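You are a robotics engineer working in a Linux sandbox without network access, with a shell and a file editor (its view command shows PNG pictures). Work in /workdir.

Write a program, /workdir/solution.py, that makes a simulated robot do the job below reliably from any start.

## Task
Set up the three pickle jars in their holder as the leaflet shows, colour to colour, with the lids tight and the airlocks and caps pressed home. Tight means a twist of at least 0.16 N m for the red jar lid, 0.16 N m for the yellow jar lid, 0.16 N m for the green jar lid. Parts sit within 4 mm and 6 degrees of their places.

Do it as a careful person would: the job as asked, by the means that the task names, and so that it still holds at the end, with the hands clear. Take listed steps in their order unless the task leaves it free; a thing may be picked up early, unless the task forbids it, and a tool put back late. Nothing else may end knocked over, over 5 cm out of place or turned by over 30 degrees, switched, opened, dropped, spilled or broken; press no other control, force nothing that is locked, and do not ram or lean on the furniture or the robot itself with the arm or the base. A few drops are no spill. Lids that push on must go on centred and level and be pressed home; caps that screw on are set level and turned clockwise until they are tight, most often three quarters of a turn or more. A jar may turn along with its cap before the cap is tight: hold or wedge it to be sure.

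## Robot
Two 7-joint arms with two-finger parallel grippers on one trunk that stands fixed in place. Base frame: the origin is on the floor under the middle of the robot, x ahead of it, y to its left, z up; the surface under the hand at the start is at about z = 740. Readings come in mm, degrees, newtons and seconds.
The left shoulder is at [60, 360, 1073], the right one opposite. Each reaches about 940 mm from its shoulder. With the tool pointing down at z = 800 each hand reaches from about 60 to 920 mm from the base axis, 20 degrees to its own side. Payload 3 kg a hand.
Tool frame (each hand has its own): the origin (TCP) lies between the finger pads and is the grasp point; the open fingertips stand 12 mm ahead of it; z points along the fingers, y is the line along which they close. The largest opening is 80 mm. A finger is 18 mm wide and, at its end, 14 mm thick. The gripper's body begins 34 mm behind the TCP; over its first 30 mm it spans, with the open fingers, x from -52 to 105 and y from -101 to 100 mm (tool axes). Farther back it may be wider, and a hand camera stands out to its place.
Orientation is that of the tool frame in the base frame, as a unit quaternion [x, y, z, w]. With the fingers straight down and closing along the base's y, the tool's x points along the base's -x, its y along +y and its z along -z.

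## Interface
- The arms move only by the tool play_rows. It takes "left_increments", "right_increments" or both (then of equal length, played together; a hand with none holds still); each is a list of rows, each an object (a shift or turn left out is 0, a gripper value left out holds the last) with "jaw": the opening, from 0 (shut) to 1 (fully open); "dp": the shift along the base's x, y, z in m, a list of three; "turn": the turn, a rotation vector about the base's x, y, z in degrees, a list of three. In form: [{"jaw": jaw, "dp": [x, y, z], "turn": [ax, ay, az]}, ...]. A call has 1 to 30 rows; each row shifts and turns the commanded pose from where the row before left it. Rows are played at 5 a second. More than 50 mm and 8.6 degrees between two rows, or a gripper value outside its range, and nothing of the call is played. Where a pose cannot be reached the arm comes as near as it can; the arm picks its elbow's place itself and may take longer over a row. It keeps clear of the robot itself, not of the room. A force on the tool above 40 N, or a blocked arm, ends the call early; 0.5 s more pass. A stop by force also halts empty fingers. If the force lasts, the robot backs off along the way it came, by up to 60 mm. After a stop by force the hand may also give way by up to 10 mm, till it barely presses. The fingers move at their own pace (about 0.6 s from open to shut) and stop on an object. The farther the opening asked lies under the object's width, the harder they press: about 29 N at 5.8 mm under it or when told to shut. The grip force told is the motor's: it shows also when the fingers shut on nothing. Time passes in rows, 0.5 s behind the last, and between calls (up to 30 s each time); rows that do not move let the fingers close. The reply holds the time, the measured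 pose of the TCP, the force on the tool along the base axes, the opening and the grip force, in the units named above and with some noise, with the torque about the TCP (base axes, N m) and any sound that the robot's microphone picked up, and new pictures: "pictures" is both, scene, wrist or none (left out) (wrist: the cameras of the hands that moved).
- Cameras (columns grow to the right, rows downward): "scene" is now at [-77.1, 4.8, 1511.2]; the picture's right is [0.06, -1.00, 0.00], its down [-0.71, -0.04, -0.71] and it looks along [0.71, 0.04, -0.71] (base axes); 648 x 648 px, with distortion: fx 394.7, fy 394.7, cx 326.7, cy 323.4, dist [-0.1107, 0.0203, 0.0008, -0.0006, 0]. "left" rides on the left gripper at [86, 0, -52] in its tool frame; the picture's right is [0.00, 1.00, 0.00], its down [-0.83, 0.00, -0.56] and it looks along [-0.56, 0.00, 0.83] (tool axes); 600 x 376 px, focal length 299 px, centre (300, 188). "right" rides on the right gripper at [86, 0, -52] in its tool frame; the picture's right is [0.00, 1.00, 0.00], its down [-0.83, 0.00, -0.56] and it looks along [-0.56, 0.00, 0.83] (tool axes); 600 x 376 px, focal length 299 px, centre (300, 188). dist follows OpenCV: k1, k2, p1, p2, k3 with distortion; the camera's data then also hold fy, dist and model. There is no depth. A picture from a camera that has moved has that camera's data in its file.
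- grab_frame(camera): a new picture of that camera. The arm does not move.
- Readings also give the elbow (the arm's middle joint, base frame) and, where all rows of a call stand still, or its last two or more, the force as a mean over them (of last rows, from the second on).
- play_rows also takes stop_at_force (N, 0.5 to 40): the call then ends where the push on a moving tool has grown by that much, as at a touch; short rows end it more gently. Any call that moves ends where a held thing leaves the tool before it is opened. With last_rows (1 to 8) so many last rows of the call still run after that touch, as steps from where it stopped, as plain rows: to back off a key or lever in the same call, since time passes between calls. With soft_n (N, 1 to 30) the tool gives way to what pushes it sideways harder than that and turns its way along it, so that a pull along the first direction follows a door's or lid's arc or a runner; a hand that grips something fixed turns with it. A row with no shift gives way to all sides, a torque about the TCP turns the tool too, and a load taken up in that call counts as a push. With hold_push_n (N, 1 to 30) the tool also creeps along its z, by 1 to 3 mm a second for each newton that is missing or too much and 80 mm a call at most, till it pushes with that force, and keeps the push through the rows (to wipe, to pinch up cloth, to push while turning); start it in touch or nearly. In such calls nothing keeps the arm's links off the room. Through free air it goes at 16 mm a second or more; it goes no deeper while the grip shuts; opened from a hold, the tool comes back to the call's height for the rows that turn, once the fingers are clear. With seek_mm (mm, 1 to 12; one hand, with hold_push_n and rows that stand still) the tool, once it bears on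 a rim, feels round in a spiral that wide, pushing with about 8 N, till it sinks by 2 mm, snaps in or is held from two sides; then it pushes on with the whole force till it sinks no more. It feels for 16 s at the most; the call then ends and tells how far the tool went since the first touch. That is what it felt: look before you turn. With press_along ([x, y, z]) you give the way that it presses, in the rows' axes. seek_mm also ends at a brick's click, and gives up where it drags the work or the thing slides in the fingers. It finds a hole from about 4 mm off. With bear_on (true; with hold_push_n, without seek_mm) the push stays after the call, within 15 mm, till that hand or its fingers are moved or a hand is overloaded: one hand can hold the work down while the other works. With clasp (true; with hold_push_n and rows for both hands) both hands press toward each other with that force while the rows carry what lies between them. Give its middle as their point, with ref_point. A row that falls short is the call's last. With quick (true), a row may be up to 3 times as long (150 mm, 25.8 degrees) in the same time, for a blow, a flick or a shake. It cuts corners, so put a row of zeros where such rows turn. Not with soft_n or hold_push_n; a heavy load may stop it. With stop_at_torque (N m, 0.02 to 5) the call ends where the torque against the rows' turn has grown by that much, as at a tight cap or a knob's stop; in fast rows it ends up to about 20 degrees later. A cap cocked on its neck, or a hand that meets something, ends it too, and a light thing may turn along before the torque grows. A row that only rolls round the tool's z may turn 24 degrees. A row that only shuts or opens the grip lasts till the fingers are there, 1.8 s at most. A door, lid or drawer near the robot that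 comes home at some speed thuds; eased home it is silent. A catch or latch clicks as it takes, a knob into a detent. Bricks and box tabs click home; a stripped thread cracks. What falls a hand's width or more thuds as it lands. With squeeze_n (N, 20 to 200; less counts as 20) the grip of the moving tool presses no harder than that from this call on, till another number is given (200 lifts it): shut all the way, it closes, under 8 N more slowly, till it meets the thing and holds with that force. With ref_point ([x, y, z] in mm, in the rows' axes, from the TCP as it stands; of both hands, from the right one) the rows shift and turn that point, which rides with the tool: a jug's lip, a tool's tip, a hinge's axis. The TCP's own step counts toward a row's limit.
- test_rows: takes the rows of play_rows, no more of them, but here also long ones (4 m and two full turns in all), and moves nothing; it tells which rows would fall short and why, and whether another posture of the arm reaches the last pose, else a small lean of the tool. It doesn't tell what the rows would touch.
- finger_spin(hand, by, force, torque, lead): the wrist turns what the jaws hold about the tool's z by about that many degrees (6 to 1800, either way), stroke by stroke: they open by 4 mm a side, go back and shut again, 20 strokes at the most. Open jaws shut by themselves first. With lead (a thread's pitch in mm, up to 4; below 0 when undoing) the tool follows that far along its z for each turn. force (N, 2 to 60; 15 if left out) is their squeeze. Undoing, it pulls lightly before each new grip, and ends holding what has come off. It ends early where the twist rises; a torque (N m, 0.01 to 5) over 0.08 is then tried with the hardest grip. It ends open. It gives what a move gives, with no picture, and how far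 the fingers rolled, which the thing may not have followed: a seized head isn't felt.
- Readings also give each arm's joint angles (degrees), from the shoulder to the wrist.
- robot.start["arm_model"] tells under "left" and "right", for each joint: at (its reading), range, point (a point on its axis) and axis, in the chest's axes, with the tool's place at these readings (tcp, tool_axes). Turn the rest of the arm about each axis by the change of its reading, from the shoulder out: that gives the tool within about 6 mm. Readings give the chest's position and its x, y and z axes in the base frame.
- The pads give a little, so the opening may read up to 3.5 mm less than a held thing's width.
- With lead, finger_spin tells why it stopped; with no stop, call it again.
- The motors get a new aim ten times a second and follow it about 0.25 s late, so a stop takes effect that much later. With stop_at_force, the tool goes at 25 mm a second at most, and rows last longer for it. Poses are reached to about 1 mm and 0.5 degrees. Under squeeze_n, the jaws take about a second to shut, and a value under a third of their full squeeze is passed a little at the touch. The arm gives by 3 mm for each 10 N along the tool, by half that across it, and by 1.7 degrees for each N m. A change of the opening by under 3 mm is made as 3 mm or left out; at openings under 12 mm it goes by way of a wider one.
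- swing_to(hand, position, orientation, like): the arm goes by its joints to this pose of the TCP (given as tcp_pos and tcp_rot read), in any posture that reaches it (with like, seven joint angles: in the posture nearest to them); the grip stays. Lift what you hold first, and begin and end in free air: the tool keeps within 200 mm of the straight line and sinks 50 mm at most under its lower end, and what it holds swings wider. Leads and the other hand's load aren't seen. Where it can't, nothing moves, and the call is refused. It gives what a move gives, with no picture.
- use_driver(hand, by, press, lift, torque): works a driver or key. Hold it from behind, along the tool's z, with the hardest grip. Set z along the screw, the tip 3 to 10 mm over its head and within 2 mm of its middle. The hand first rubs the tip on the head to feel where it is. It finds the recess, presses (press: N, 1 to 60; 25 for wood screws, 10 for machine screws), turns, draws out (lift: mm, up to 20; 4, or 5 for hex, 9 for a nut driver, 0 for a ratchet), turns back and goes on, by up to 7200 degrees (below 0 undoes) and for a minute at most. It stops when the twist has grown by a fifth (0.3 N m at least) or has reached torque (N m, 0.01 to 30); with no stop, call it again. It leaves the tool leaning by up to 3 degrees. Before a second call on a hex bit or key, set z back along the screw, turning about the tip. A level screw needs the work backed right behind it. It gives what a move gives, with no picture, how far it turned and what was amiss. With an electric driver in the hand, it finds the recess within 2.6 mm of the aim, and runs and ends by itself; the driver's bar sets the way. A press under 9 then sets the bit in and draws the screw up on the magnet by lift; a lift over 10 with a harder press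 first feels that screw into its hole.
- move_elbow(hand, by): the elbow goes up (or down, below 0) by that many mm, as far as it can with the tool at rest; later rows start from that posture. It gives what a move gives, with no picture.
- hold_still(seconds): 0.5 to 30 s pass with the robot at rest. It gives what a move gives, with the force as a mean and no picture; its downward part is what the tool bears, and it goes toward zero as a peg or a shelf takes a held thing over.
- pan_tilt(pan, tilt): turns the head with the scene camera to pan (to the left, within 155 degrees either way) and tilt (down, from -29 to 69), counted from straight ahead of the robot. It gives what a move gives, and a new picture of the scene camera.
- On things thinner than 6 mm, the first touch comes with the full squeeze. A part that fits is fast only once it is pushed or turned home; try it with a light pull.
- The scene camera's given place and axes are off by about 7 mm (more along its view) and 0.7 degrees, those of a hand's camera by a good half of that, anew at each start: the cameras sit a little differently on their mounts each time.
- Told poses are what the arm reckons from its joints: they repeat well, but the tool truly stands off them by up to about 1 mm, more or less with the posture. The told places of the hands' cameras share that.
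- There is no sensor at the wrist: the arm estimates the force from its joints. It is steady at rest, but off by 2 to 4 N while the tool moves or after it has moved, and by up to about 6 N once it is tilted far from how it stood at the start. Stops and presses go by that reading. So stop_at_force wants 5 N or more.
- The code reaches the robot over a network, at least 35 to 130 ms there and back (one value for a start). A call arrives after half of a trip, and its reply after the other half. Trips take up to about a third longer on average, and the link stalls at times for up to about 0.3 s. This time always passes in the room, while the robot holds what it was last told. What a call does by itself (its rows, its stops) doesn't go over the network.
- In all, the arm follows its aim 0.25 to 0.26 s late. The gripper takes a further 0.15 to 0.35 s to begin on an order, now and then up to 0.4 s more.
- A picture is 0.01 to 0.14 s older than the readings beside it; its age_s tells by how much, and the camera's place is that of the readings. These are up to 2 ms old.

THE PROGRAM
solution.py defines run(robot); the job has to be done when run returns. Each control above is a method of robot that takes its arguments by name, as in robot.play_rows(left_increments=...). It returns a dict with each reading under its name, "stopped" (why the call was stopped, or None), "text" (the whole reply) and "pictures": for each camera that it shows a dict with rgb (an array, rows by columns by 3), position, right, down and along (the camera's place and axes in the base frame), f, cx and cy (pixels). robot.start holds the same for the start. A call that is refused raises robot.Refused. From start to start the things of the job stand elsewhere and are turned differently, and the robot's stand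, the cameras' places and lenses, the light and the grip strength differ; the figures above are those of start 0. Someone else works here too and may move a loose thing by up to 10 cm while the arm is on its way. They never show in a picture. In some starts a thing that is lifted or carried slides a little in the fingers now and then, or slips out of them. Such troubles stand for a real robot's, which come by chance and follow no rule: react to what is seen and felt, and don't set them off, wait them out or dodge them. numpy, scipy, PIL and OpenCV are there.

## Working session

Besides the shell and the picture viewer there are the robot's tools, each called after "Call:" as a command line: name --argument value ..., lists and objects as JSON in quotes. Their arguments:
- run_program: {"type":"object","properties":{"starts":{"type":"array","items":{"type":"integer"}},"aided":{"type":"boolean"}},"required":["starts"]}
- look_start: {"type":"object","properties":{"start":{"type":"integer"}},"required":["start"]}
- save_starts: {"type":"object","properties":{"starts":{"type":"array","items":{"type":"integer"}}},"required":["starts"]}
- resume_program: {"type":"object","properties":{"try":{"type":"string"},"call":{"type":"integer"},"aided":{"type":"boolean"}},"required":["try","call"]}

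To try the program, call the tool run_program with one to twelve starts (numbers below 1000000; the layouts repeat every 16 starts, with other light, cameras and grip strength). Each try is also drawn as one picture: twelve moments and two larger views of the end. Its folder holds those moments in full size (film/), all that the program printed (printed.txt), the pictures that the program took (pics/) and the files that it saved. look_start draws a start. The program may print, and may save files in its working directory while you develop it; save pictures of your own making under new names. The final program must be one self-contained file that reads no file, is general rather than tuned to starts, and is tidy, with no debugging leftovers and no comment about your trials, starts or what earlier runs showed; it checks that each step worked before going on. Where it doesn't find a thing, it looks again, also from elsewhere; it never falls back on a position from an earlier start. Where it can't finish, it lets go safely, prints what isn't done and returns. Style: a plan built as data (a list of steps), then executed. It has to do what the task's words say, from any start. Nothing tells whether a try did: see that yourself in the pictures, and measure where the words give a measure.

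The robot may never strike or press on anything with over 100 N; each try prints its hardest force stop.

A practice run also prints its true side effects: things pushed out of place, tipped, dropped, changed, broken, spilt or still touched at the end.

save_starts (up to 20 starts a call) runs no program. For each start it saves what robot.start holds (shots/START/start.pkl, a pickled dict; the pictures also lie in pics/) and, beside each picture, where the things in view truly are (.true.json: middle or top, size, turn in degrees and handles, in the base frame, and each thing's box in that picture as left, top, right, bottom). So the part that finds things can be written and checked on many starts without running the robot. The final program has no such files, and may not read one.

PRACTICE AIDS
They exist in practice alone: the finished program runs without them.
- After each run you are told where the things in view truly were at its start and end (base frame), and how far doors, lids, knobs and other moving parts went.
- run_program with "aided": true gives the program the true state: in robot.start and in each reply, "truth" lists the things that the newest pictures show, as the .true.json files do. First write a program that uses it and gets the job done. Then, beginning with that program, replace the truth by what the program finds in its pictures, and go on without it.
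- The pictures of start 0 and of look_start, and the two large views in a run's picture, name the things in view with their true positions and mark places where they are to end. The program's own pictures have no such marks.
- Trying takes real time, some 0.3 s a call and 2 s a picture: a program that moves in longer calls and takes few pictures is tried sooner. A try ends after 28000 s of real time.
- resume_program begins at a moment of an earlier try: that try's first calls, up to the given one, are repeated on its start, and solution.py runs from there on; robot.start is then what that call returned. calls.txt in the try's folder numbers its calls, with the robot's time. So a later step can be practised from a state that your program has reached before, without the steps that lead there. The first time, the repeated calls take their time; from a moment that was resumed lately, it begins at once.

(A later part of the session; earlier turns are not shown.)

```bash
cd /workdir && cat dev/src/50_planner.py dev/src/60_scene.py
```

```text
# ---------------------------------------------------------------- choosing grips and ways

AZIMUTHS = np.arange(0, 360, 15)
AROUND = np.array([pose_of(rotation=turned(a)) for a in AZIMUTHS])
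HOVER = 60.0                       # how high over a grip the hand stops to look
PLAY = 18.0                        # how much wider than a thing the fingers open for it
EASY = 3.0                         # the cost up to which a pose of the tool counts as easy
DETOUR = 3.0                       # the cost of putting a thing down on its way


@dataclass
class Hold:
    """A way to hold a thing, which can be turned about the thing's axis."""
    grip: Grip
    tool: np.ndarray               # the tool's pose in the thing's frame
    opening: float
    cost: float
    skew: float = 0.0              # how far the fingers stand from square to the thing

    @property
    def slant(self):
        return 180 - lean(self.tool)

    def suits(self, pose):
        return self.grip.leans[0] <= lean(pose) <= self.grip.leans[1]


@dataclass
class Move:
    """Taking a thing with a hand and putting it into its seat (spot None) or down at a spot."""
    cost: float
    hand: Hand = None
    hold: Hold = None
    spot: np.ndarray = None


def cheapest(moves):
    return min(moves, key=lambda move: move.cost, default=Move(np.inf))


def square_holds(shape, sides=(0,), plays=(PLAY,)):
    """Holds straight across a thing; the fingertips stop short of the far end of each grip."""
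    holds = []
    for grip, slant, side, play in product(shape.grips, range(-175, 181, 5), sides, plays):
        for back in grip.backs if abs(slant) <= grip.slant else ():
            rotation = pointing(side, slant)
            overhang = 1.5 + abs(rotation[2]) @ [9, 0, 12]
            height = grip.low + overhang if abs(slant) <= 90 else grip.high - overhang
            holds.append(Hold(grip, pose_of(UP * height - back * rotation[:, 2], rotation),
                              grip.width + play, grip.cost + 0.4 * (back - grip.backs[0]) + 0.12 * (PLAY - play)
                              + 0.045 * max(slant, 0) * (slant < 70)))
    return holds


def skewed_holds(shape):
    """Holds aslant over a lying airlock, for where there is no room for the hand across it."""
    heights = np.linspace(0, shape.height, 91)
    radii = np.interp(heights, *np.transpose(AIRLOCK_PROFILE)[::-1])
    outline = np.concatenate([np.c_[0 * radii, share * radii, heights] for share in np.linspace(-1, 1, 17)])
    holds = []
    for middle, way, skew, side in product((49, 57, 65, 73), (-90, 90), range(-70, 71, 5), (0, 5, 10)):
        along, across = ((outline - UP * middle) @ (pointing(0, way) @ turned(skew))[:, :2]).T
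        for tilt, back in product(range(-40, 41, 10), (0, 3, 6)):
            cosine, sine = np.cos(np.radians(tilt)), abs(np.sin(np.radians(tilt)))
            between_pads = across[abs(along) < 9 / cosine + 2]
            span, offset = np.ptp(between_pads), (between_pads.min() + between_pads.max()) / 2
            if skew and span < 75 and abs(offset) < 12 and back + 9 * sine < 9 * cosine:
                rotation = pointing(side, way) @ turned(skew, tilt)
                holds.append(Hold(shape.grips[0], pose_of(UP * middle + rotation @ (0, offset, -back), rotation),
                                  min(5 * np.ceil(span / 5) + 10, 80),
                                  0.5 + 0.035 * abs(skew) + 0.3 * back + 0.05 * abs(middle - 61), skew))
    return holds


@cache
def holds_of(kind, thorough=False):
    shape = SHAPES[kind]
    if not thorough:
        return square_holds(shape)
    return square_holds(shape, (0, 5, 10), (PLAY, 10)) + (skewed_holds(shape) if kind == "airlock" else [])


class Planner:
    """Weighs the ways to move one thing among the others."""

    def __init__(self, hands, things, thing, hosts, home):
        self.hands, self.thing, self.holder, self.home = hands, thing, hosts[0], home
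        self.others = [other for other in things if other.key != thing.key]
        self.around = Room([other for other in self.others if other.key not in {host.key for host in hosts[1:]}
                            or not other.placed])

    def costs(self, hand, tools, openings, room, lift):
        """How awkward each pose of the tool is (infinite: impossible), and the joint angles for it."""
        arm = hand.arm
        tilt = np.degrees(np.arccos(np.clip(-tools[:, 2, 2], -1, 1)))
        stretch = np.maximum(arm.stretch(tools), arm.stretch(shifted(tools, UP * lift)))
        tips = tools[:, 2, 3] - 9 * abs(tools[:, 2, 0]) - (openings / 2 + 14) * abs(tools[:, 2, 1]) + 12 * tools[:, 2, 2]
        costs = (tilt / 40) ** 2 + 3 * ramp(stretch, 690, 718) ** 2
        costs[(tilt > 67) | (stretch > 718) | (tips < TABLE + 1)] = np.inf
        for opening in np.unique(openings):
            some = np.flatnonzero(np.isfinite(costs) & (openings == opening))
            costs[some] += self.around.tightness(apply(tools[some], finger_points(opening)))
        some = np.flatnonzero(np.isfinite(costs))
        for part in np.array_split(some, len(some) // 400 + 1):
            costs[part] += room.tightness(apply(tools[part], BODY_POINTS))
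        some = np.flatnonzero(np.isfinite(costs))
        angles = np.zeros((len(tools), 7))
        if len(some):
            angles[some], missed = arm.solve(tools[some])
            leeway = arm.leeway(angles[some])
            costs[some] += np.where((missed > 1.5) | (leeway < 5), np.inf, 3 * ramp(-leeway, -20, -5))
            costs[some] += room.tightness(arm.limbs(angles[some]), LIMB_RADIUS)
        return costs, angles

    def table(self, hand, holds, pose, lift=HOVER):
        """The cost and the joint angles of each hold, from each side, with the thing at a pose."""
        tools = (pose @ AROUND @ np.array([hold.tool for hold in holds])[:, None]).reshape(-1, 4, 4)
        openings = np.repeat([hold.opening for hold in holds], len(AROUND))
        costs, angles = self.costs(hand, tools, openings, Room(self.others + [self.thing.at(pose)]), lift)
        if self.thing.kind == "jar":
            sight = apply(inverse(pose), apply(shifted(tools, UP * lift), CAMERA[None])[:, 0]) - 58 * UP
            costs += 6 * ramp((29 - abs(sight[:, :2]).max(1)) / np.linalg.norm(sight, axis=1), -0.34, -0.22)
        return costs.reshape(len(holds), -1), angles.reshape(len(holds), -1, 7)

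    def seating(self, hand, holds):
        """The same for the thing in its seat, where the camera should face the holder's marks."""
        costs, angles = self.table(hand, holds, self.home, self.thing.shape.seat.depth + 25)
        cameras = (self.home @ AROUND @ np.array([hold.tool for hold in holds])[:, None])[..., :3, 0]
        along, across = np.moveaxis(cameras @ self.holder.pose[:3, :2], -1, 0)
        return costs + 0.8 * abs(along) + 0.2 * (1 + across), angles

    def pairing(self, hand, holds, take, put, spot=None):
        """The best hold and sides for a take and a put, both given as tables."""
        (take_costs, take_angles), (put_costs, put_angles) = take, put
        totals = (take_costs[:, :, None] + put_costs[:, None] + np.array([hold.cost for hold in holds])[:, None, None]
                  + 0.25 * abs(take_angles[:, :, None, 6] - put_angles[:, None, :, 6])
                  + 0.1 * abs(take_angles[:, :, None, 6] - hand.angles[6]))
        if not self.thing.shape.round and spot is None:
            totals[:, (AZIMUTHS[:, None] - AZIMUTHS) % 90 > 0] = np.inf
        best, taken, put = np.unravel_index(np.argmin(totals), totals.shape)
        return Move(totals.min(), hand, replace(holds[best], tool=AROUND[taken] @ holds[best].tool),
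                    None if spot is None else spot @ AROUND[put] @ AROUND[taken].T)

    @cached_property
    def seatings(self):
        """For each hand: the holds with which it can seat the thing, and their table."""
        holds = [hold for hold in holds_of(self.thing.kind)
                 if hold.grip.final and hold.slant < self.thing.shape.seat.slant + 1]
        return self.usable(holds, lambda hand: self.seating(hand, holds), len(holds))

    @cached_property
    def takes(self):
        """For each hand: the best holds with which it can take the thing, and their table."""
        for thorough in (False, True):
            holds = [hold for hold in holds_of(self.thing.kind, thorough) if hold.suits(self.thing.pose)]
            takes = self.usable(holds, lambda hand: self.table(hand, holds, self.thing.pose), 150)
            if self.least(takes) < EASY:
                break
        return takes

    def usable(self, holds, table, most):
        usable = []
        for hand in self.hands:
            costs, angles = table(hand)
            totals = costs.min(1) + [hold.cost for hold in holds]
            best = np.argsort(totals)[:min(most, np.isfinite(totals).sum())]
            if len(best):
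                usable.append((hand, [holds[k] for k in best], (costs[best], angles[best])))
        return usable

    @staticmethod
    def least(takes):
        return min((costs[0].min() + holds[0].cost for _, holds, (costs, _) in takes), default=np.inf)

    @property
    def difficulty(self):
        """The cost of taking the thing at all."""
        return self.least(self.takes)

    def straight(self, start):
        """The best move from a pose straight into the seat."""
        return cheapest(self.pairing(hand, holds, self.table(hand, holds, start), put)
                        for hand, holds, put in self.seatings if holds[0].suits(start))

    def relay(self, spot):
        """The best move from where the thing lies to a pose on the table."""
        return cheapest(self.pairing(hand, holds, take, self.table(hand, holds, spot), spot)
                        for hand, holds, take in self.takes)

    def spots(self):
        """Free places on the table in easy reach, those on the thing's way first."""
        grid = corners(range(380, 720, 20), range(-460, 461, 20), (TABLE + 1,))
        crowding = Room(self.others).tightness(grid[:, None], 30 + 0.7 * self.thing.shape.radius)
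        way = sum(np.linalg.norm(grid[:, :2] - end[:2], axis=1) for end in (self.thing.middle, self.home[:3, 3]))
        costs = crowding + way / 150 + np.linalg.norm(grid[:, :2] - (480, 0), axis=1) / 200
        costs += 4 * ramp(-np.linalg.norm(self.holder.points[:, None, :2] - grid[:, :2], axis=2).min(0), -130, -60)
        chosen = []
        for k in np.argsort(costs)[:np.isfinite(costs).sum()]:
            if all(np.linalg.norm(grid[k, :2] - other) > 90 for other in chosen):
                chosen.append(grid[k, :2])
        return chosen[:10]

    def detour(self, later=None):
        """The best move to a spot from where the thing can be seated, as things will stand later."""
        shape, best = self.thing.shape, Move(np.inf)
        if not self.takes:
            return best
        rest = shape.rests[0]
        for xy in self.spots():
            for yaw in range(0, 360, 45) if rest else (heading(self.holder.pose[:3, 0]),):
                spot = shape.resting(xy, turned(yaw, rest))
                onward = (later or self).straight(spot).cost + DETOUR
                if onward + self.difficulty < best.cost:
                    move = self.relay(spot)
                    best = cheapest([best, replace(move, cost=move.cost + onward)])
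            if best.cost < self.difficulty + DETOUR + 6:
                break
        return best

    def overturn(self):
        """The best move that stands an overturned thing on its edge, halfway to upright."""
        for xy in self.spots():
            move = cheapest(self.relay(self.thing.shape.resting(xy, turned(yaw, 90))) for yaw in range(0, 360, 45))
            if np.isfinite(move.cost):
                return move
        return Move(np.inf)

    def choose(self):
        """The best next move on the thing's way to its seat."""
        best = self.straight(self.thing.pose)
        if best.cost > 7:
            best = cheapest([best, self.detour()])
        return self.overturn() if np.isinf(best.cost) and lean(self.thing.pose) > 100 else best

    def put_away(self, hand, hold):
        """The best move that puts the thing down as it is held."""
        moves = []
        for (later, rest), xy in product(enumerate(self.thing.shape.rests), self.spots()[:4]):
            for yaw in range(0, 360, 45) if rest % 180 else (0,):
                spot = self.thing.shape.resting(xy, turned(yaw, rest))
                costs = self.table(hand, [hold], spot)[0][0]
                moves.append(Move(costs.min() + DETOUR * later, hand, hold, spot @ AROUND[np.argmin(costs)]))
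        return cheapest(moves)

    def side(self, hand, hold):
        """The best pose in the seat for the thing as it is held."""
        costs, angles = self.seating(hand, [hold])
        costs = costs[0] + 0.25 * abs(angles[0, :, 6] - hand.angles[6])
        if not self.thing.shape.round:
            costs[AZIMUTHS % 90 > 0] = np.inf
        return AROUND[np.argmin(costs)] if np.isfinite(costs.min()) else None


# ---------------------------------------------------------------- keeping track of the things

KINDS = ("jar", "weight", "lid", "airlock", "cap")
ORDER = tuple(product(KINDS, ("yellow", "red", "green")))              # the middle jar first
OVERVIEW = ((340, 420), (610, 420), (610, 140), (340, 140))            # x, and y to the hand's side
CALIBRATION = ((0, -15, 330), (-90, 0, 330), (180, 0, 330), (180, 25, 260), (90, 0, 330), (0, 0, 290))
FROM_AFAR = ((0, -15, 340), (180, 15, 340))
FROM_NEAR = ((0, -10, 170), (180, 15, 170), (90, 0, 170))
SUPPORTS = (TABLE, TABLE + 18, TABLE + 34)                             # the table, the rack, the holder


class Scene:
    """Where the things are, and the looking that finds it out."""

    def __init__(self, robot):
        self.hands = [Hand(robot, name) for name in HANDS]
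        self.holder, self.rack, self.leaflet = Thing("holder"), Thing("rack"), Thing("leaflet")
        self.parts = {key: Thing(*key) for key in ORDER}
        self.things = [self.holder, self.rack, self.leaflet, *self.parts.values()]

    def room(self):
        return Room([thing for thing in self.things if all(thing is not hand.held for hand in self.hands)])

    def hosts(self, part):
        """What a part comes to sit on, from the holder up."""
        kind = part.shape.seat.host
        if kind == "holder":
            return [self.holder]
        host = self.parts[kind, part.colour]
        return self.hosts(host) + [host]

    def home(self, part):
        """A part's pose when it is seated."""
        host = self.hosts(part)[-1]
        if host is self.holder:
            return host.pose @ pose_of((POCKET[part.colour], 0, part.shape.seat.height))
        return (host.pose if host.placed else self.home(host)) @ pose_of(UP * part.shape.seat.height)

    def planner(self, part, without=None):
        things = [thing for thing in self.things if thing is not without]
        return Planner(self.hands, things, part, self.hosts(part), self.home(part))

    def planner_in_turn(self, part):
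        """A planner for the time when all parts before this one are seated."""
        earlier = ORDER[:ORDER.index(part.key)]
        things = [replace(thing, pose=self.home(thing), placed=True) if thing.key in earlier else thing
                  for thing in self.things]
        return Planner(self.hands, things, part, self.hosts(part), self.home(part))

    def park(self, hand):
        if apart(hand.pose, hand.parking)[0] > 20:
            hand.travel(hand.parking, self.room())

    def use(self, hand):
        """Get the other hand out of this one's way."""
        for other in self.hands:
            if other is not hand:
                self.park(other)

    def watcher(self, point):
        """The hand to look at a point with: the one that holds something, else the nearer one."""
        return min(self.hands, key=lambda hand: (not hand.held, np.linalg.norm(point - hand.arm.shoulder)))

    def overview(self, hand, yaw=0):
        self.use(hand)
        views = []
        for x, y in OVERVIEW:
            ahead = 150 * (1 - np.cos(np.radians(yaw))) / 2
            pose = hand.arm.drawn_in(pose_of((x + ahead, y * hand.side + 30, HIGH), pointing(yaw)))
            hand.travel(pose, self.room())
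            views.append(hand.look(self.things))
        return views

    def viewpoint(self, hand, point, yaw, tilt, distance):
        """A free pose from which the hand's camera looks at a point (None if there is none)."""
        rotation = pointing(heading(point - hand.arm.shoulder) + yaw, tilt)
        pose = pose_of(point - rotation @ (CAMERA + distance * CAMERA_ALONG), rotation)
        poses = np.array([hand.arm.drawn_in(shifted(pose, UP * up)) for up in range(0, 300, 20)])
        angles, missed = hand.arm.solve(poses)
        room = self.room()
        free = (room.clear(apply(poses, hand.bulk), 36) & room.clear(hand.arm.limbs(angles), LIMB_RADIUS + 30)
                & (missed < 1) & (hand.arm.leeway(angles) > 8))
        return poses[np.argmax(free)] if free.any() else None

    def look_round(self, hand, point, stances):
        """Pictures of a point from several sides, each given as (yaw, tilt, distance)."""
        self.use(hand)
        if not hand.held:
            hand.open(80)
        views = []
        for stance in stances:
            pose = self.viewpoint(hand, point, *stance)
            if pose is not None:
                hand.travel(pose, self.room())
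                views.append(hand.look(self.things))
        return views

    def adopt(self, things, views, anyhow=False, least=0.2):
        """Give things the poses that the pictures bear out best; tells whether all got one."""
        found = {}
        for thing in things:
            look = thing.kind if thing.kind == "weight" else thing.key
            if look not in found:
                found[look] = candidates(thing, views, *((thing.shape.rests, SUPPORTS) if anyhow else ()))
        offers = [(weight, thing, guess) for thing in things
                  for weight, guess in found[thing.kind if thing.kind == "weight" else thing.key]]
        for thing in things:
            thing.pose = None
        for weight, thing, guess in sorted(offers, key=lambda offer: -offer[0]):
            if thing.pose is None and weight > least:
                foot = np.r_[guess.middle[:2], guess.points[:, 2].min() + 4]
                if thing is self.holder or self.room().clear(foot[None], 0):
                    thing.pose = guess.pose
        return all(thing.pose is not None for thing in things)

    def survey(self):
        """Find the things, and learn how the cameras sit."""
        for hand in self.hands:
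            hand.open(80)
            hand.glide(at_height(hand.pose, HIGH))
        views = []
        for yaw in (0, 180):
            for hand in self.hands:
                seen = self.overview(hand, yaw)
                hand.eye.table = np.median([np.median(log_colours(view.rgb)[:270], (0, 1)) for view in seen], 0)
                views += seen
            self.leaflet.pose = find_leaflet(views)
            bold = [self.holder] + [part for part in self.parts.values() if part.kind in ("jar", "lid", "cap")]
            self.adopt(bold, views, least=-np.inf)
            if self.holder.pose is not None:
                break
        else:
            raise Trouble("the holder is nowhere to be seen")
        for hand in reversed(self.hands):
            views += self.look_round(hand, self.holder.middle, CALIBRATION)
        calibrate([thing for thing in bold if thing.pose is not None], views)
        self.adopt([self.holder, self.rack, *self.parts.values()], views)
        self.leaflet.pose = find_leaflet(views)
        for thing in (self.holder, *self.parts.values()):
            if thing.pose is None:
                self.search(thing)

    def search(self, thing, near=None):
        """Look for a thing that is not where it was: round a point first, then all over the table."""
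        thing.pose, views = None, []
        looks = [] if near is None else [lambda: self.look_round(self.watcher(near), near, FROM_AFAR)]
        looks += [partial(self.overview, hand, yaw) for yaw in (0, 180, 90) for hand in self.hands]
        for look in looks:
            views += look()
            if self.adopt([thing], views, anyhow=thing is not self.holder):
                point = thing.middle
                closer = self.look_round(self.watcher(point), point, FROM_AFAR if thing is self.holder else FROM_NEAR)
                if self.adopt([thing], closer, anyhow=thing is not self.holder):
                    return
        raise Trouble(f"the {thing.name} is nowhere to be seen")

    def recheck(self, part, view):
        """Lay a loose part on its edges in a close picture; tells whether it shows there."""
        found = fitted(part, [view], FROM_CLOSE, WIDE_REACHES)
        if matches(found, view):
            part.pose = at_height(found.pose, part.pose[2, 3])
        return matches(found, view)

    def recheck_holder(self, view):
        """The same for the holder with all that is seated in it."""
        group = [self.holder] + [part for part in self.parts.values() if part.placed]
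        plain = [thing for thing in group if thing.kind != "weight"]
        move = best_move(plain, [view], IN_STACK, pose_of(self.holder.middle), WIDE_REACHES)
        shares, counts = np.transpose([agreement(thing.at(move @ thing.pose), view) for thing in plain])
        if shares @ counts <= 0.35 * counts.sum():
            return False
        for thing in group:
            thing.pose = move @ thing.pose
        return True

    def search_holder(self):
        """Find the holder anew; what is seated in it has gone along."""
        before, seated = self.holder.pose, [part for part in self.parts.values() if part.placed]
        try:
            self.search(self.holder, self.holder.middle)
        except Trouble:
            self.holder.pose = before
            raise
        for part in seated:
            part.pose = self.holder.pose @ inverse(before) @ part.pose
```

```bash
cd /workdir && cat dev/src/70_job.py dev/h_log.py dev/lg.py dev/ed.py dev/build.sh
```

```text
# ---------------------------------------------------------------- handling the parts

GAP = 10.0                         # how high over its seat a part is lined up
TOUCH = 8.0                        # N
TWIST = 0.3                        # N m, for the lids
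PRESSES = (28.0, 35.0)             # N, for the airlocks and the caps
ATTEMPTS = 6


class Job:
    """The steps of the job, and how to go on when one goes wrong."""

    def __init__(self, robot):
        self.scene = Scene(robot)
        self.lost = {}             # the parts to be searched for, with where they were last

    def lose(self, part, why):
        self.lost[part] = np.r_[part.middle[:2], TABLE + 10]
        part.pose, part.placed = None, False
        raise Trouble(why)

    def take(self, part, move):
        """Grip a part; tells False if it does not lie as the move expects."""
        scene, hand, hold, planned = self.scene, move.hand, move.hold, part.pose
        scene.use(hand)
        hand.open(hold.opening)
        hand.travel(shifted(planned @ hold.tool, UP * HOVER), scene.room())
        for down in (False, True):
            if not scene.recheck(part, hand.look(scene.things)):
                hand.rise(HOVER)
                self.lose(part, f"the {part.name} is not where it was")
            if np.any(np.greater(apart(part.pose, planned), (5, 5))):
                hand.rise(HOVER * down)
                return False
            tool = part.pose @ hold.tool
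            if not down:
                hand.glide(shifted(tool, UP * 45))
                if hand.feel(tool, TOUCH) and hand.pose[2, 3] > tool[2, 3] + 2.5:
                    hand.rise(HOVER)
                    self.lose(part, f"the hand met something over the {part.name}")
        if apart(hand.pose, tool)[0] > 3:
            hand.feel(tool, TOUCH)
        hand.shut()
        if not -4.5 < hand.width - hold.grip.width < (hold.opening - hold.grip.width - 3 if hold.skew else 3):
            hand.open(hold.opening)
            hand.rise(HOVER)
            self.lose(part, f"the fingers did not close on the {part.name} as they should")
        hand.sounds = ""
        hand.carry(part, hold)
        return True

    def let_go(self, hand, opening):
        hand.open(opening)
        hand.rise(HOVER)
        return hand.look(self.scene.things)

    def set_down(self, hand, spot):
        """Put the part in the hand down on the table."""
        scene, part, tool = self.scene, hand.held, spot @ hand.hold.tool
        hand.travel(shifted(tool, UP * 30), scene.room())
        hand.feel(shifted(tool, -UP * 6), TOUCH)
        part.pose = spot
        view = self.let_go(hand, hand.hold.opening)
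        if not scene.recheck(part, view) and not scene.adopt([part], [view]):
            part.pose = spot
            self.lose(part, f"the {part.name} did not stay as it was put down")

    def line_up(self, hand):
        """Bring the part in the hand right over its seat; returns the tool's pose that seats it."""
        scene, part, side = self.scene, hand.held, None
        for _ in range(5):
            if side is None:
                side = scene.planner(part).side(hand, hand.hold)
                if side is None:
                    raise Trouble(f"the {part.name} cannot be seated as it is held")
            aim = scene.home(part) @ side @ hand.hold.tool
            hand.travel(shifted(aim, UP * (part.shape.seat.depth + GAP)), scene.room())
            view = hand.look(scene.things)
            found = in_fingers(part, view)
            if not matches(found, view):
                raise Trouble(f"the {part.name} does not show in the fingers as it should")
            part.pose = found.pose
            hand.carry(part, hand.hold)
            if not scene.recheck_holder(view):
                scene.search_holder()
                side = None
                continue
            host = scene.hosts(part)[-1]
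            host.pose = fitted(host, [view], SEATED, (3, 2, 2)).pose
            tool = scene.home(part) @ side @ hand.hold.tool
            if np.all(np.less(apart(tool, aim), (2.5, 2.5))):
                return tool
            if np.any(np.greater(apart(tool, aim), (8, 8))):
                side = None
        raise Trouble(f"the {part.name} could not be lined up with its seat")

    def lower(self, hand, tool):
        """Lower the part in the hand into its seat; tells whether it went in."""
        part = hand.held
        seat = part.shape.seat
        hand.glide(shifted(tool, UP * (seat.depth + 3)))
        if part.kind == "weight":
            tips = apply(tool, finger_points(hand.width))[:, 2].min()
            tool = shifted(tool, UP * (self.scene.hosts(part)[-1].points[:, 2].max() + 1 - tips))
            hand.feel(tool, TOUCH, 3)
        else:
            hand.feel(shifted(tool, -UP * 3), TOUCH, 3)
        if hand.pose[2, 3] > tool[2, 3] + seat.proud:
            hand.play([{}] * 2, hold_push_n=TOUCH, seek_mm=4, press_along=[0, 0, -1])
        return hand.pose[2, 3] <= tool[2, 3] + seat.proud

    def seat(self, hand):
        """Put the part in the hand into its seat, pressing it home if it snaps in."""
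        part = hand.held
        for _ in range(3):
            tool = self.line_up(hand)
            if self.lower(hand, tool):
                break
            hand.rise(tool[2, 3] + part.shape.seat.depth + GAP - hand.pose[2, 3], GENTLE_ROW)
        else:
            raise Trouble(f"the {part.name} does not go into its seat")
        if part.kind in ("airlock", "cap"):
            self.press(hand, part)
        part.pose, part.placed = shifted(tool @ hand.grasp, UP * 5 * (part.kind == "lid")), True
        self.verify(part, self.let_go(hand, hand.hold.opening))

    def press(self, hand, part):
        """Push straight down till the part snaps in."""
        for force in PRESSES:
            if "snap" not in hand.sounds:
                hand.feel(shifted(hand.pose, -UP * 29), force, 1)
        part.fast = "snap" in hand.sounds

    def verify(self, part, view):
        """Make sure that a part is seen in its seat."""
        found = fitted(part, [view], FROM_CLOSE, (8, 6, 4, 3, 2))
        if part.kind != "weight" and not matches(found, view):
            self.lose(part, f"the {part.name} does not show in its seat")

    def relay(self, part, move):
        if self.take(part, move):
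            self.set_down(move.hand, move.spot)

    def survey(self):
        self.scene.survey()

    def make_room(self):
        """Fetch forward the parts that will be hard to get at once the holder is filled."""
        scene = self.scene
        hemmed = [part for part in scene.parts.values() if scene.planner_in_turn(part).difficulty > 2 * EASY]
        for _ in range(3 * len(hemmed)):
            gains = [(scene.planner(part).difficulty, scene.planner_in_turn(part).difficulty, part) for part in hemmed]
            gains = [(now, part) for now, later, part in gains if later > max(now + 1, 2 * EASY)]
            if not gains:
                break
            part = min(gains, key=lambda gain: gain[0])[1]
            move = scene.planner(part).detour(scene.planner_in_turn(part))
            if np.isinf(move.cost):
                hemmed.remove(part)
            else:
                self.relay(part, move)

    def bring(self, part):
        """Get a part into its seat, by way of the table where that takes another grip."""
        for _ in range(8):
            if part.placed:
                return
            move = self.scene.planner(part).choose()
            if np.isinf(move.cost):
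                raise Trouble(f"no way was found to bring the {part.name} to its seat")
            if move.spot is not None:
                self.relay(part, move)
            elif self.take(part, move):
                self.seat(move.hand)
        raise Trouble(f"the {part.name} did not reach its seat")

    def over(self, part, hold):
        """Bring the handier hand over a seated part, for a hold from straight above."""
        scene = self.scene
        planner = scene.planner(part)
        hand, costs = min(((hand, planner.seating(hand, [hold])[0][0]
                            + 0.25 * abs(planner.seating(hand, [hold])[1][0, :, 6] - hand.angles[6])
                            + 0.5 * (apart(hand.pose, hand.parking)[0] < 20))
                           for hand in scene.hands), key=lambda pair: pair[1].min())
        if np.isinf(costs.min()):
            raise Trouble(f"no hand gets over the {part.name}")
        hold = AROUND[np.argmin(costs)] @ hold.tool
        scene.use(hand)
        return hand, hold

    def screw_on(self, lid):
        """Set a lid on its jar and turn it till it is tight."""
        scene = self.scene
        self.bring(lid)
        grip = lid.shape.grips[0]
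        hold = Hold(grip, pose_of(UP * (grip.low + 13.5 + 5), pointing()), 76, 0)
        hand, tool = self.over(lid, hold)
        hand.open(hold.opening)
        hand.travel(shifted(scene.home(lid) @ tool, UP * 30), scene.room())
        view = hand.look(scene.things)
        if not scene.recheck_holder(view):
            scene.search_holder()
            raise Trouble("the holder has been moved")
        hand.feel(scene.home(lid) @ tool, TOUCH)
        for _ in range(3):
            stopped = hand.call("finger_spin", hand=hand.name, by=540, force=25, torque=TWIST, lead=4)
            if stopped:
                break
        lid.pose = scene.home(lid)
        lid.fast = True
        self.verify(lid, self.let_go(hand, hold.opening))

    def push_on(self, part):
        """Put on an airlock or a cap and press it home."""
        self.bring(part)

    def recover(self):
        """Empty the hands and find what has gone astray."""
        for hand in self.scene.hands:
            if hand.held:
                move = self.scene.planner(hand.held).put_away(hand, hand.hold)
                if np.isinf(move.cost):
                    raise Trouble(f"there is no place to put the {hand.held.name} down")
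                self.set_down(hand, move.spot)
        for part in list(self.lost):
            self.scene.search(part, self.lost[part])
            del self.lost[part]

    def attempt(self, step):
        """Do a step, taking it up anew after each trouble; tells whether it got done."""
        for _ in range(ATTEMPTS):
            try:
                self.recover()
                step.action(self, *[self.scene.parts[key] for key in step.parts])
                return True
            except Dropped as trouble:
                print(f"{step.words}: {trouble}")
                for hand in self.scene.hands:
                    if hand.held:
                        self.lost[hand.held] = np.r_[hand.held.middle[:2], TABLE + 10]
                        hand.held.pose, hand.held = None, None
            except Trouble as trouble:
                print(f"{step.words}: {trouble}")
        return False

    def withdraw(self):
        for hand in self.scene.hands:
            self.scene.park(hand)


# ---------------------------------------------------------------- the plan

@dataclass(frozen=True)
class Step:
    words: str
    action: object
    parts: tuple = ()


STAGES = {
    "jar": ("stand the {} jar in its pocket", Job.bring),
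    "weight": ("put a weight into the {} jar", Job.bring),
    "lid": ("screw the {} lid on tight", Job.screw_on),
    "airlock": ("press the {} airlock into its lid", Job.push_on),
    "cap": ("press the {} cap onto its airlock", Job.push_on),
}

PLAN = [Step("find the things", Job.survey),
        Step("fetch forward what the jars would hem in", Job.make_room),
        *[Step(STAGES[kind][0].format(colour), STAGES[kind][1], ((kind, colour),)) for kind, colour in ORDER]]


def run(robot):
    job = Job(robot)
    undone = list(PLAN)
    while undone and job.attempt(undone[0]):
        undone.pop(0)
    job.withdraw()
    print("Not done: " + "; ".join(step.words for step in undone) if undone else "All three jars are set up.")


# ======== development logging (not part of the final program)
import pickle,time,traceback
LOG=[]; STATE={'t':0,'n':0}
def say(*a): print('%6.1f #%d'%(STATE['t'],STATE['n']),*a,flush=True)
def f3(v): return '(%s)'%','.join('%.1f'%x for x in v)
def err(t,view):
    if t.pose is None: return 'none'
    c=[x for x in getattr(view,'truth',None) or [] if x['name'].split()[-1]==t.kind and (t.kind in('weight','holder') or x['name'].startswith(t.colour))]
    s='%s ag %.2f/%d'%(t.name,*agreement(t,view))
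    if not c: return s+' at '+f3(t.middle)
    x=min(c,key=lambda x:np.linalg.norm(t.middle-x['centre']))
    return s+' err %s lean %.1f/%s'%(f3(t.middle-x['centre']),lean(t.pose),x.get('tilt'))
def wrap(cls,name,after=None,before=None):
    old=getattr(cls,name)
    def new(self,*a,**k):
        if before: before(self,*a,**k)
        r=old(self,*a,**k)
        if after: after(self,r,*a,**k)
        return r
    setattr(cls,name,new)
class Spy:
    def __init__(s,robot): s.r=robot; s.start=robot.start; s.Refused=robot.Refused
    def __getattr__(s,n):
        def f(**k):
            STATE['n']+=1; r=getattr(s.r,n)(**k); STATE['t']=r.get('t',STATE['t']); STATE['truth']=r.get('truth')
            h=[l for l in r['text'].splitlines() if l.startswith('heard')]
            if h: say('   ',h)
            if n=='finger_spin' or 'seek_mm' in k: say('   ',n,[l for l in r['text'].splitlines() if not l.startswith(('left_','right_','chest','head ','t:','truth'))][:5],r[k.get('hand') and k['hand']+'_tcp_pos' or [x for x in k if 'incr' in x][0].split('_')[0]+'_tcp_pos'])
            elif r.get('stopped') and 'as was asked' not in r['stopped']: say('    STOP',n,r['stopped'][:150])
            return r
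        return f
def _look(h,v,*a):
    v.truth=STATE.get('truth'); v.tag=[f.name for f in traceback.extract_stack()[-6:-2]]
    LOG.append(dict(n=STATE['n'],rgb=v.rgb,told=v.told,tool=v.tool,opening=v.opening,focal=v.focal,centre=v.centre,hand=h.name,truth=v.truth,tag=v.tag,held=h.held and h.held.key,things={t.key:(t.pose,t.placed) for t in v.things}))
wrap(Hand,'look',_look)
wrap(Hand,'vault',before=lambda h,*a:say('   VAULT',h.name))
wrap(Hand,'feel',lambda h,r,p,f,*a:say('    feel',f,'touch' if r else 'free',f3((h.pose-p)[:3,3]),'F',h.readings[h.name+'_ft_force']))
wrap(Hand,'shut',lambda h,r:say('    shut',h.width,h.readings[h.name+'_gripper_force']))
wrap(Scene,'recheck',lambda S,r,p,v:say('   recheck',r,err(p,v)))
wrap(Scene,'recheck_holder',lambda S,r,v:say('   holder',r,err(S.holder,v)))
wrap(Scene,'search',lambda S,r,t,*a:say('   found',t.name,f3(t.middle),'lean %.0f'%lean(t.pose)),lambda S,t,*a:say('   SEARCH',t.name))
wrap(Job,'take',before=lambda J,p,m:say('  take',p.name,f3(p.middle),m.hand.name,'slant %.0f skew %d cost %.1f'%(m.hold.slant,m.hold.skew,m.cost),'' if m.spot is None else 'to '+f3(m.spot[:3,3])))
_if=in_fingers
def in_fingers(t,v):
    r=_if(t,v); a,b=inverse(v.tool)@t.pose,inverse(v.tool)@r.pose; STATE['v']=v
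    say('   grasp',err(r,v),'change',f3(apply(b,t.shape.middle)-apply(a,t.shape.middle)),f3(rotation_vector(b[:3,:3]@a[:3,:3].T))); return r
wrap(Job,'line_up',lambda J,r,h:say('   lined',err(J.scene.hosts(h.held)[-1],STATE['v']),'off',f3((r-h.pose)[:2,3])))
wrap(Job,'verify',before=lambda J,p,v:say('   verify',err(p,v),'->',err(fitted(p,[v],FROM_CLOSE,(8,6,4,3,2)),v),'fast',p.fast))
wrap(Job,'attempt',before=lambda J,s:say('STEP',s.words))
wrap(Job,'__init__',lambda J,r,robot:STATE.update(job=J))
_run=run
def run(robot):
    t=time.process_time()
    try: _run(Spy(robot))
    except BaseException: print(traceback.format_exc())
    J=STATE['job']
    pickle.dump(dict(views=LOG,eyes={h.name:(h.eye.mount,h.eye.table) for h in J.scene.hands}),open('log.pkl','wb'))
    print('cpu %.0f'%(time.process_time()-t),'views',len(LOG),'calls',STATE['n'],'t',STATE['t'])
# load the views of a logged try
from sol import *
import pickle,glob,sys
from ev3 import crop,sheet
def load(run):
    f=glob.glob(f'/workdir/runs/{run}*/log.pkl')[0]; D=pickle.load(open(f,'rb')); eyes={}
    for h,(m,t) in D['eyes'].items(): eyes[h]=Eye(); eyes[h].mount=m; eyes[h].table=t
    V=[]
    for d in D['views']:
        M=d['told']; T=[Thing(k,c,p,pl) for (k,c),(p,pl) in d['things'].items()]
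        v=View(dict(rgb=d['rgb'],right=M[:3,0],down=M[:3,1],along=M[:3,2],position=M[:3,3],f=d['focal'],cx=d['centre'][0],cy=d['centre'][1]),eyes[d['hand']],d['tool'],d['opening'],T)
        v.n=d['n']; v.truth=d['truth']; v.tag=d['tag']; v.held=d['held']; v.T={t.key:t for t in T}; v.hand=d['hand']; V.append(v)
    return V
def show(v,things=(),k=1.0):
    im=v.rgb.copy()
    for t in things:
        if t.pose is None: continue
        P,_,e=edge_errors(t,v,2)
        for p,x in zip(v.project(P),e): cv2.circle(im,tuple(int(round(z)) for z in p),1,(0,0,255) if abs(x)<1.2 else (255,0,255),-1)
    im=cv2.resize(im[::-1,::-1],None,fx=k,fy=k,interpolation=cv2.INTER_AREA); cv2.putText(im,'#%d %s'%(v.n,v.tag[-1]),(4,14),0,.5,(255,255,255),1); return im
if __name__=='__main__':
    V=load(sys.argv[1]); ns=[int(x) for x in sys.argv[2:]]
    sheet([show(v,[v.T[v.held]] if v.held else []) for v in V if v.n in ns],min(3,len(ns)))
def sub(p,*pairs):
    p='/workdir/dev/src/'+p if '/' not in p else p; s=open(p).read()
    for a,b in pairs:
        assert s.count(a)==1,(p,a,s.count(a)); s=s.replace(a,b)
    open(p,'w').write(s)
def swap(p,start,end,new):
    p='/workdir/dev/src/'+p if '/' not in p else p; s=open(p).read()
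    assert s.count(start)==1,(start,s.count(start)); a=s.index(start); b=s.index(end,a+1) if end else len(s)
    open(p,'w').write(s[:a]+new+s[b:])
#!/bin/sh
cd /workdir; cat dev/src/*.py > solution.py; cp solution.py dev/sol.py
[ -n "$1" ] && for f in "$@"; do cat dev/$f.py >> solution.py; done
python3 -m py_compile solution.py
```

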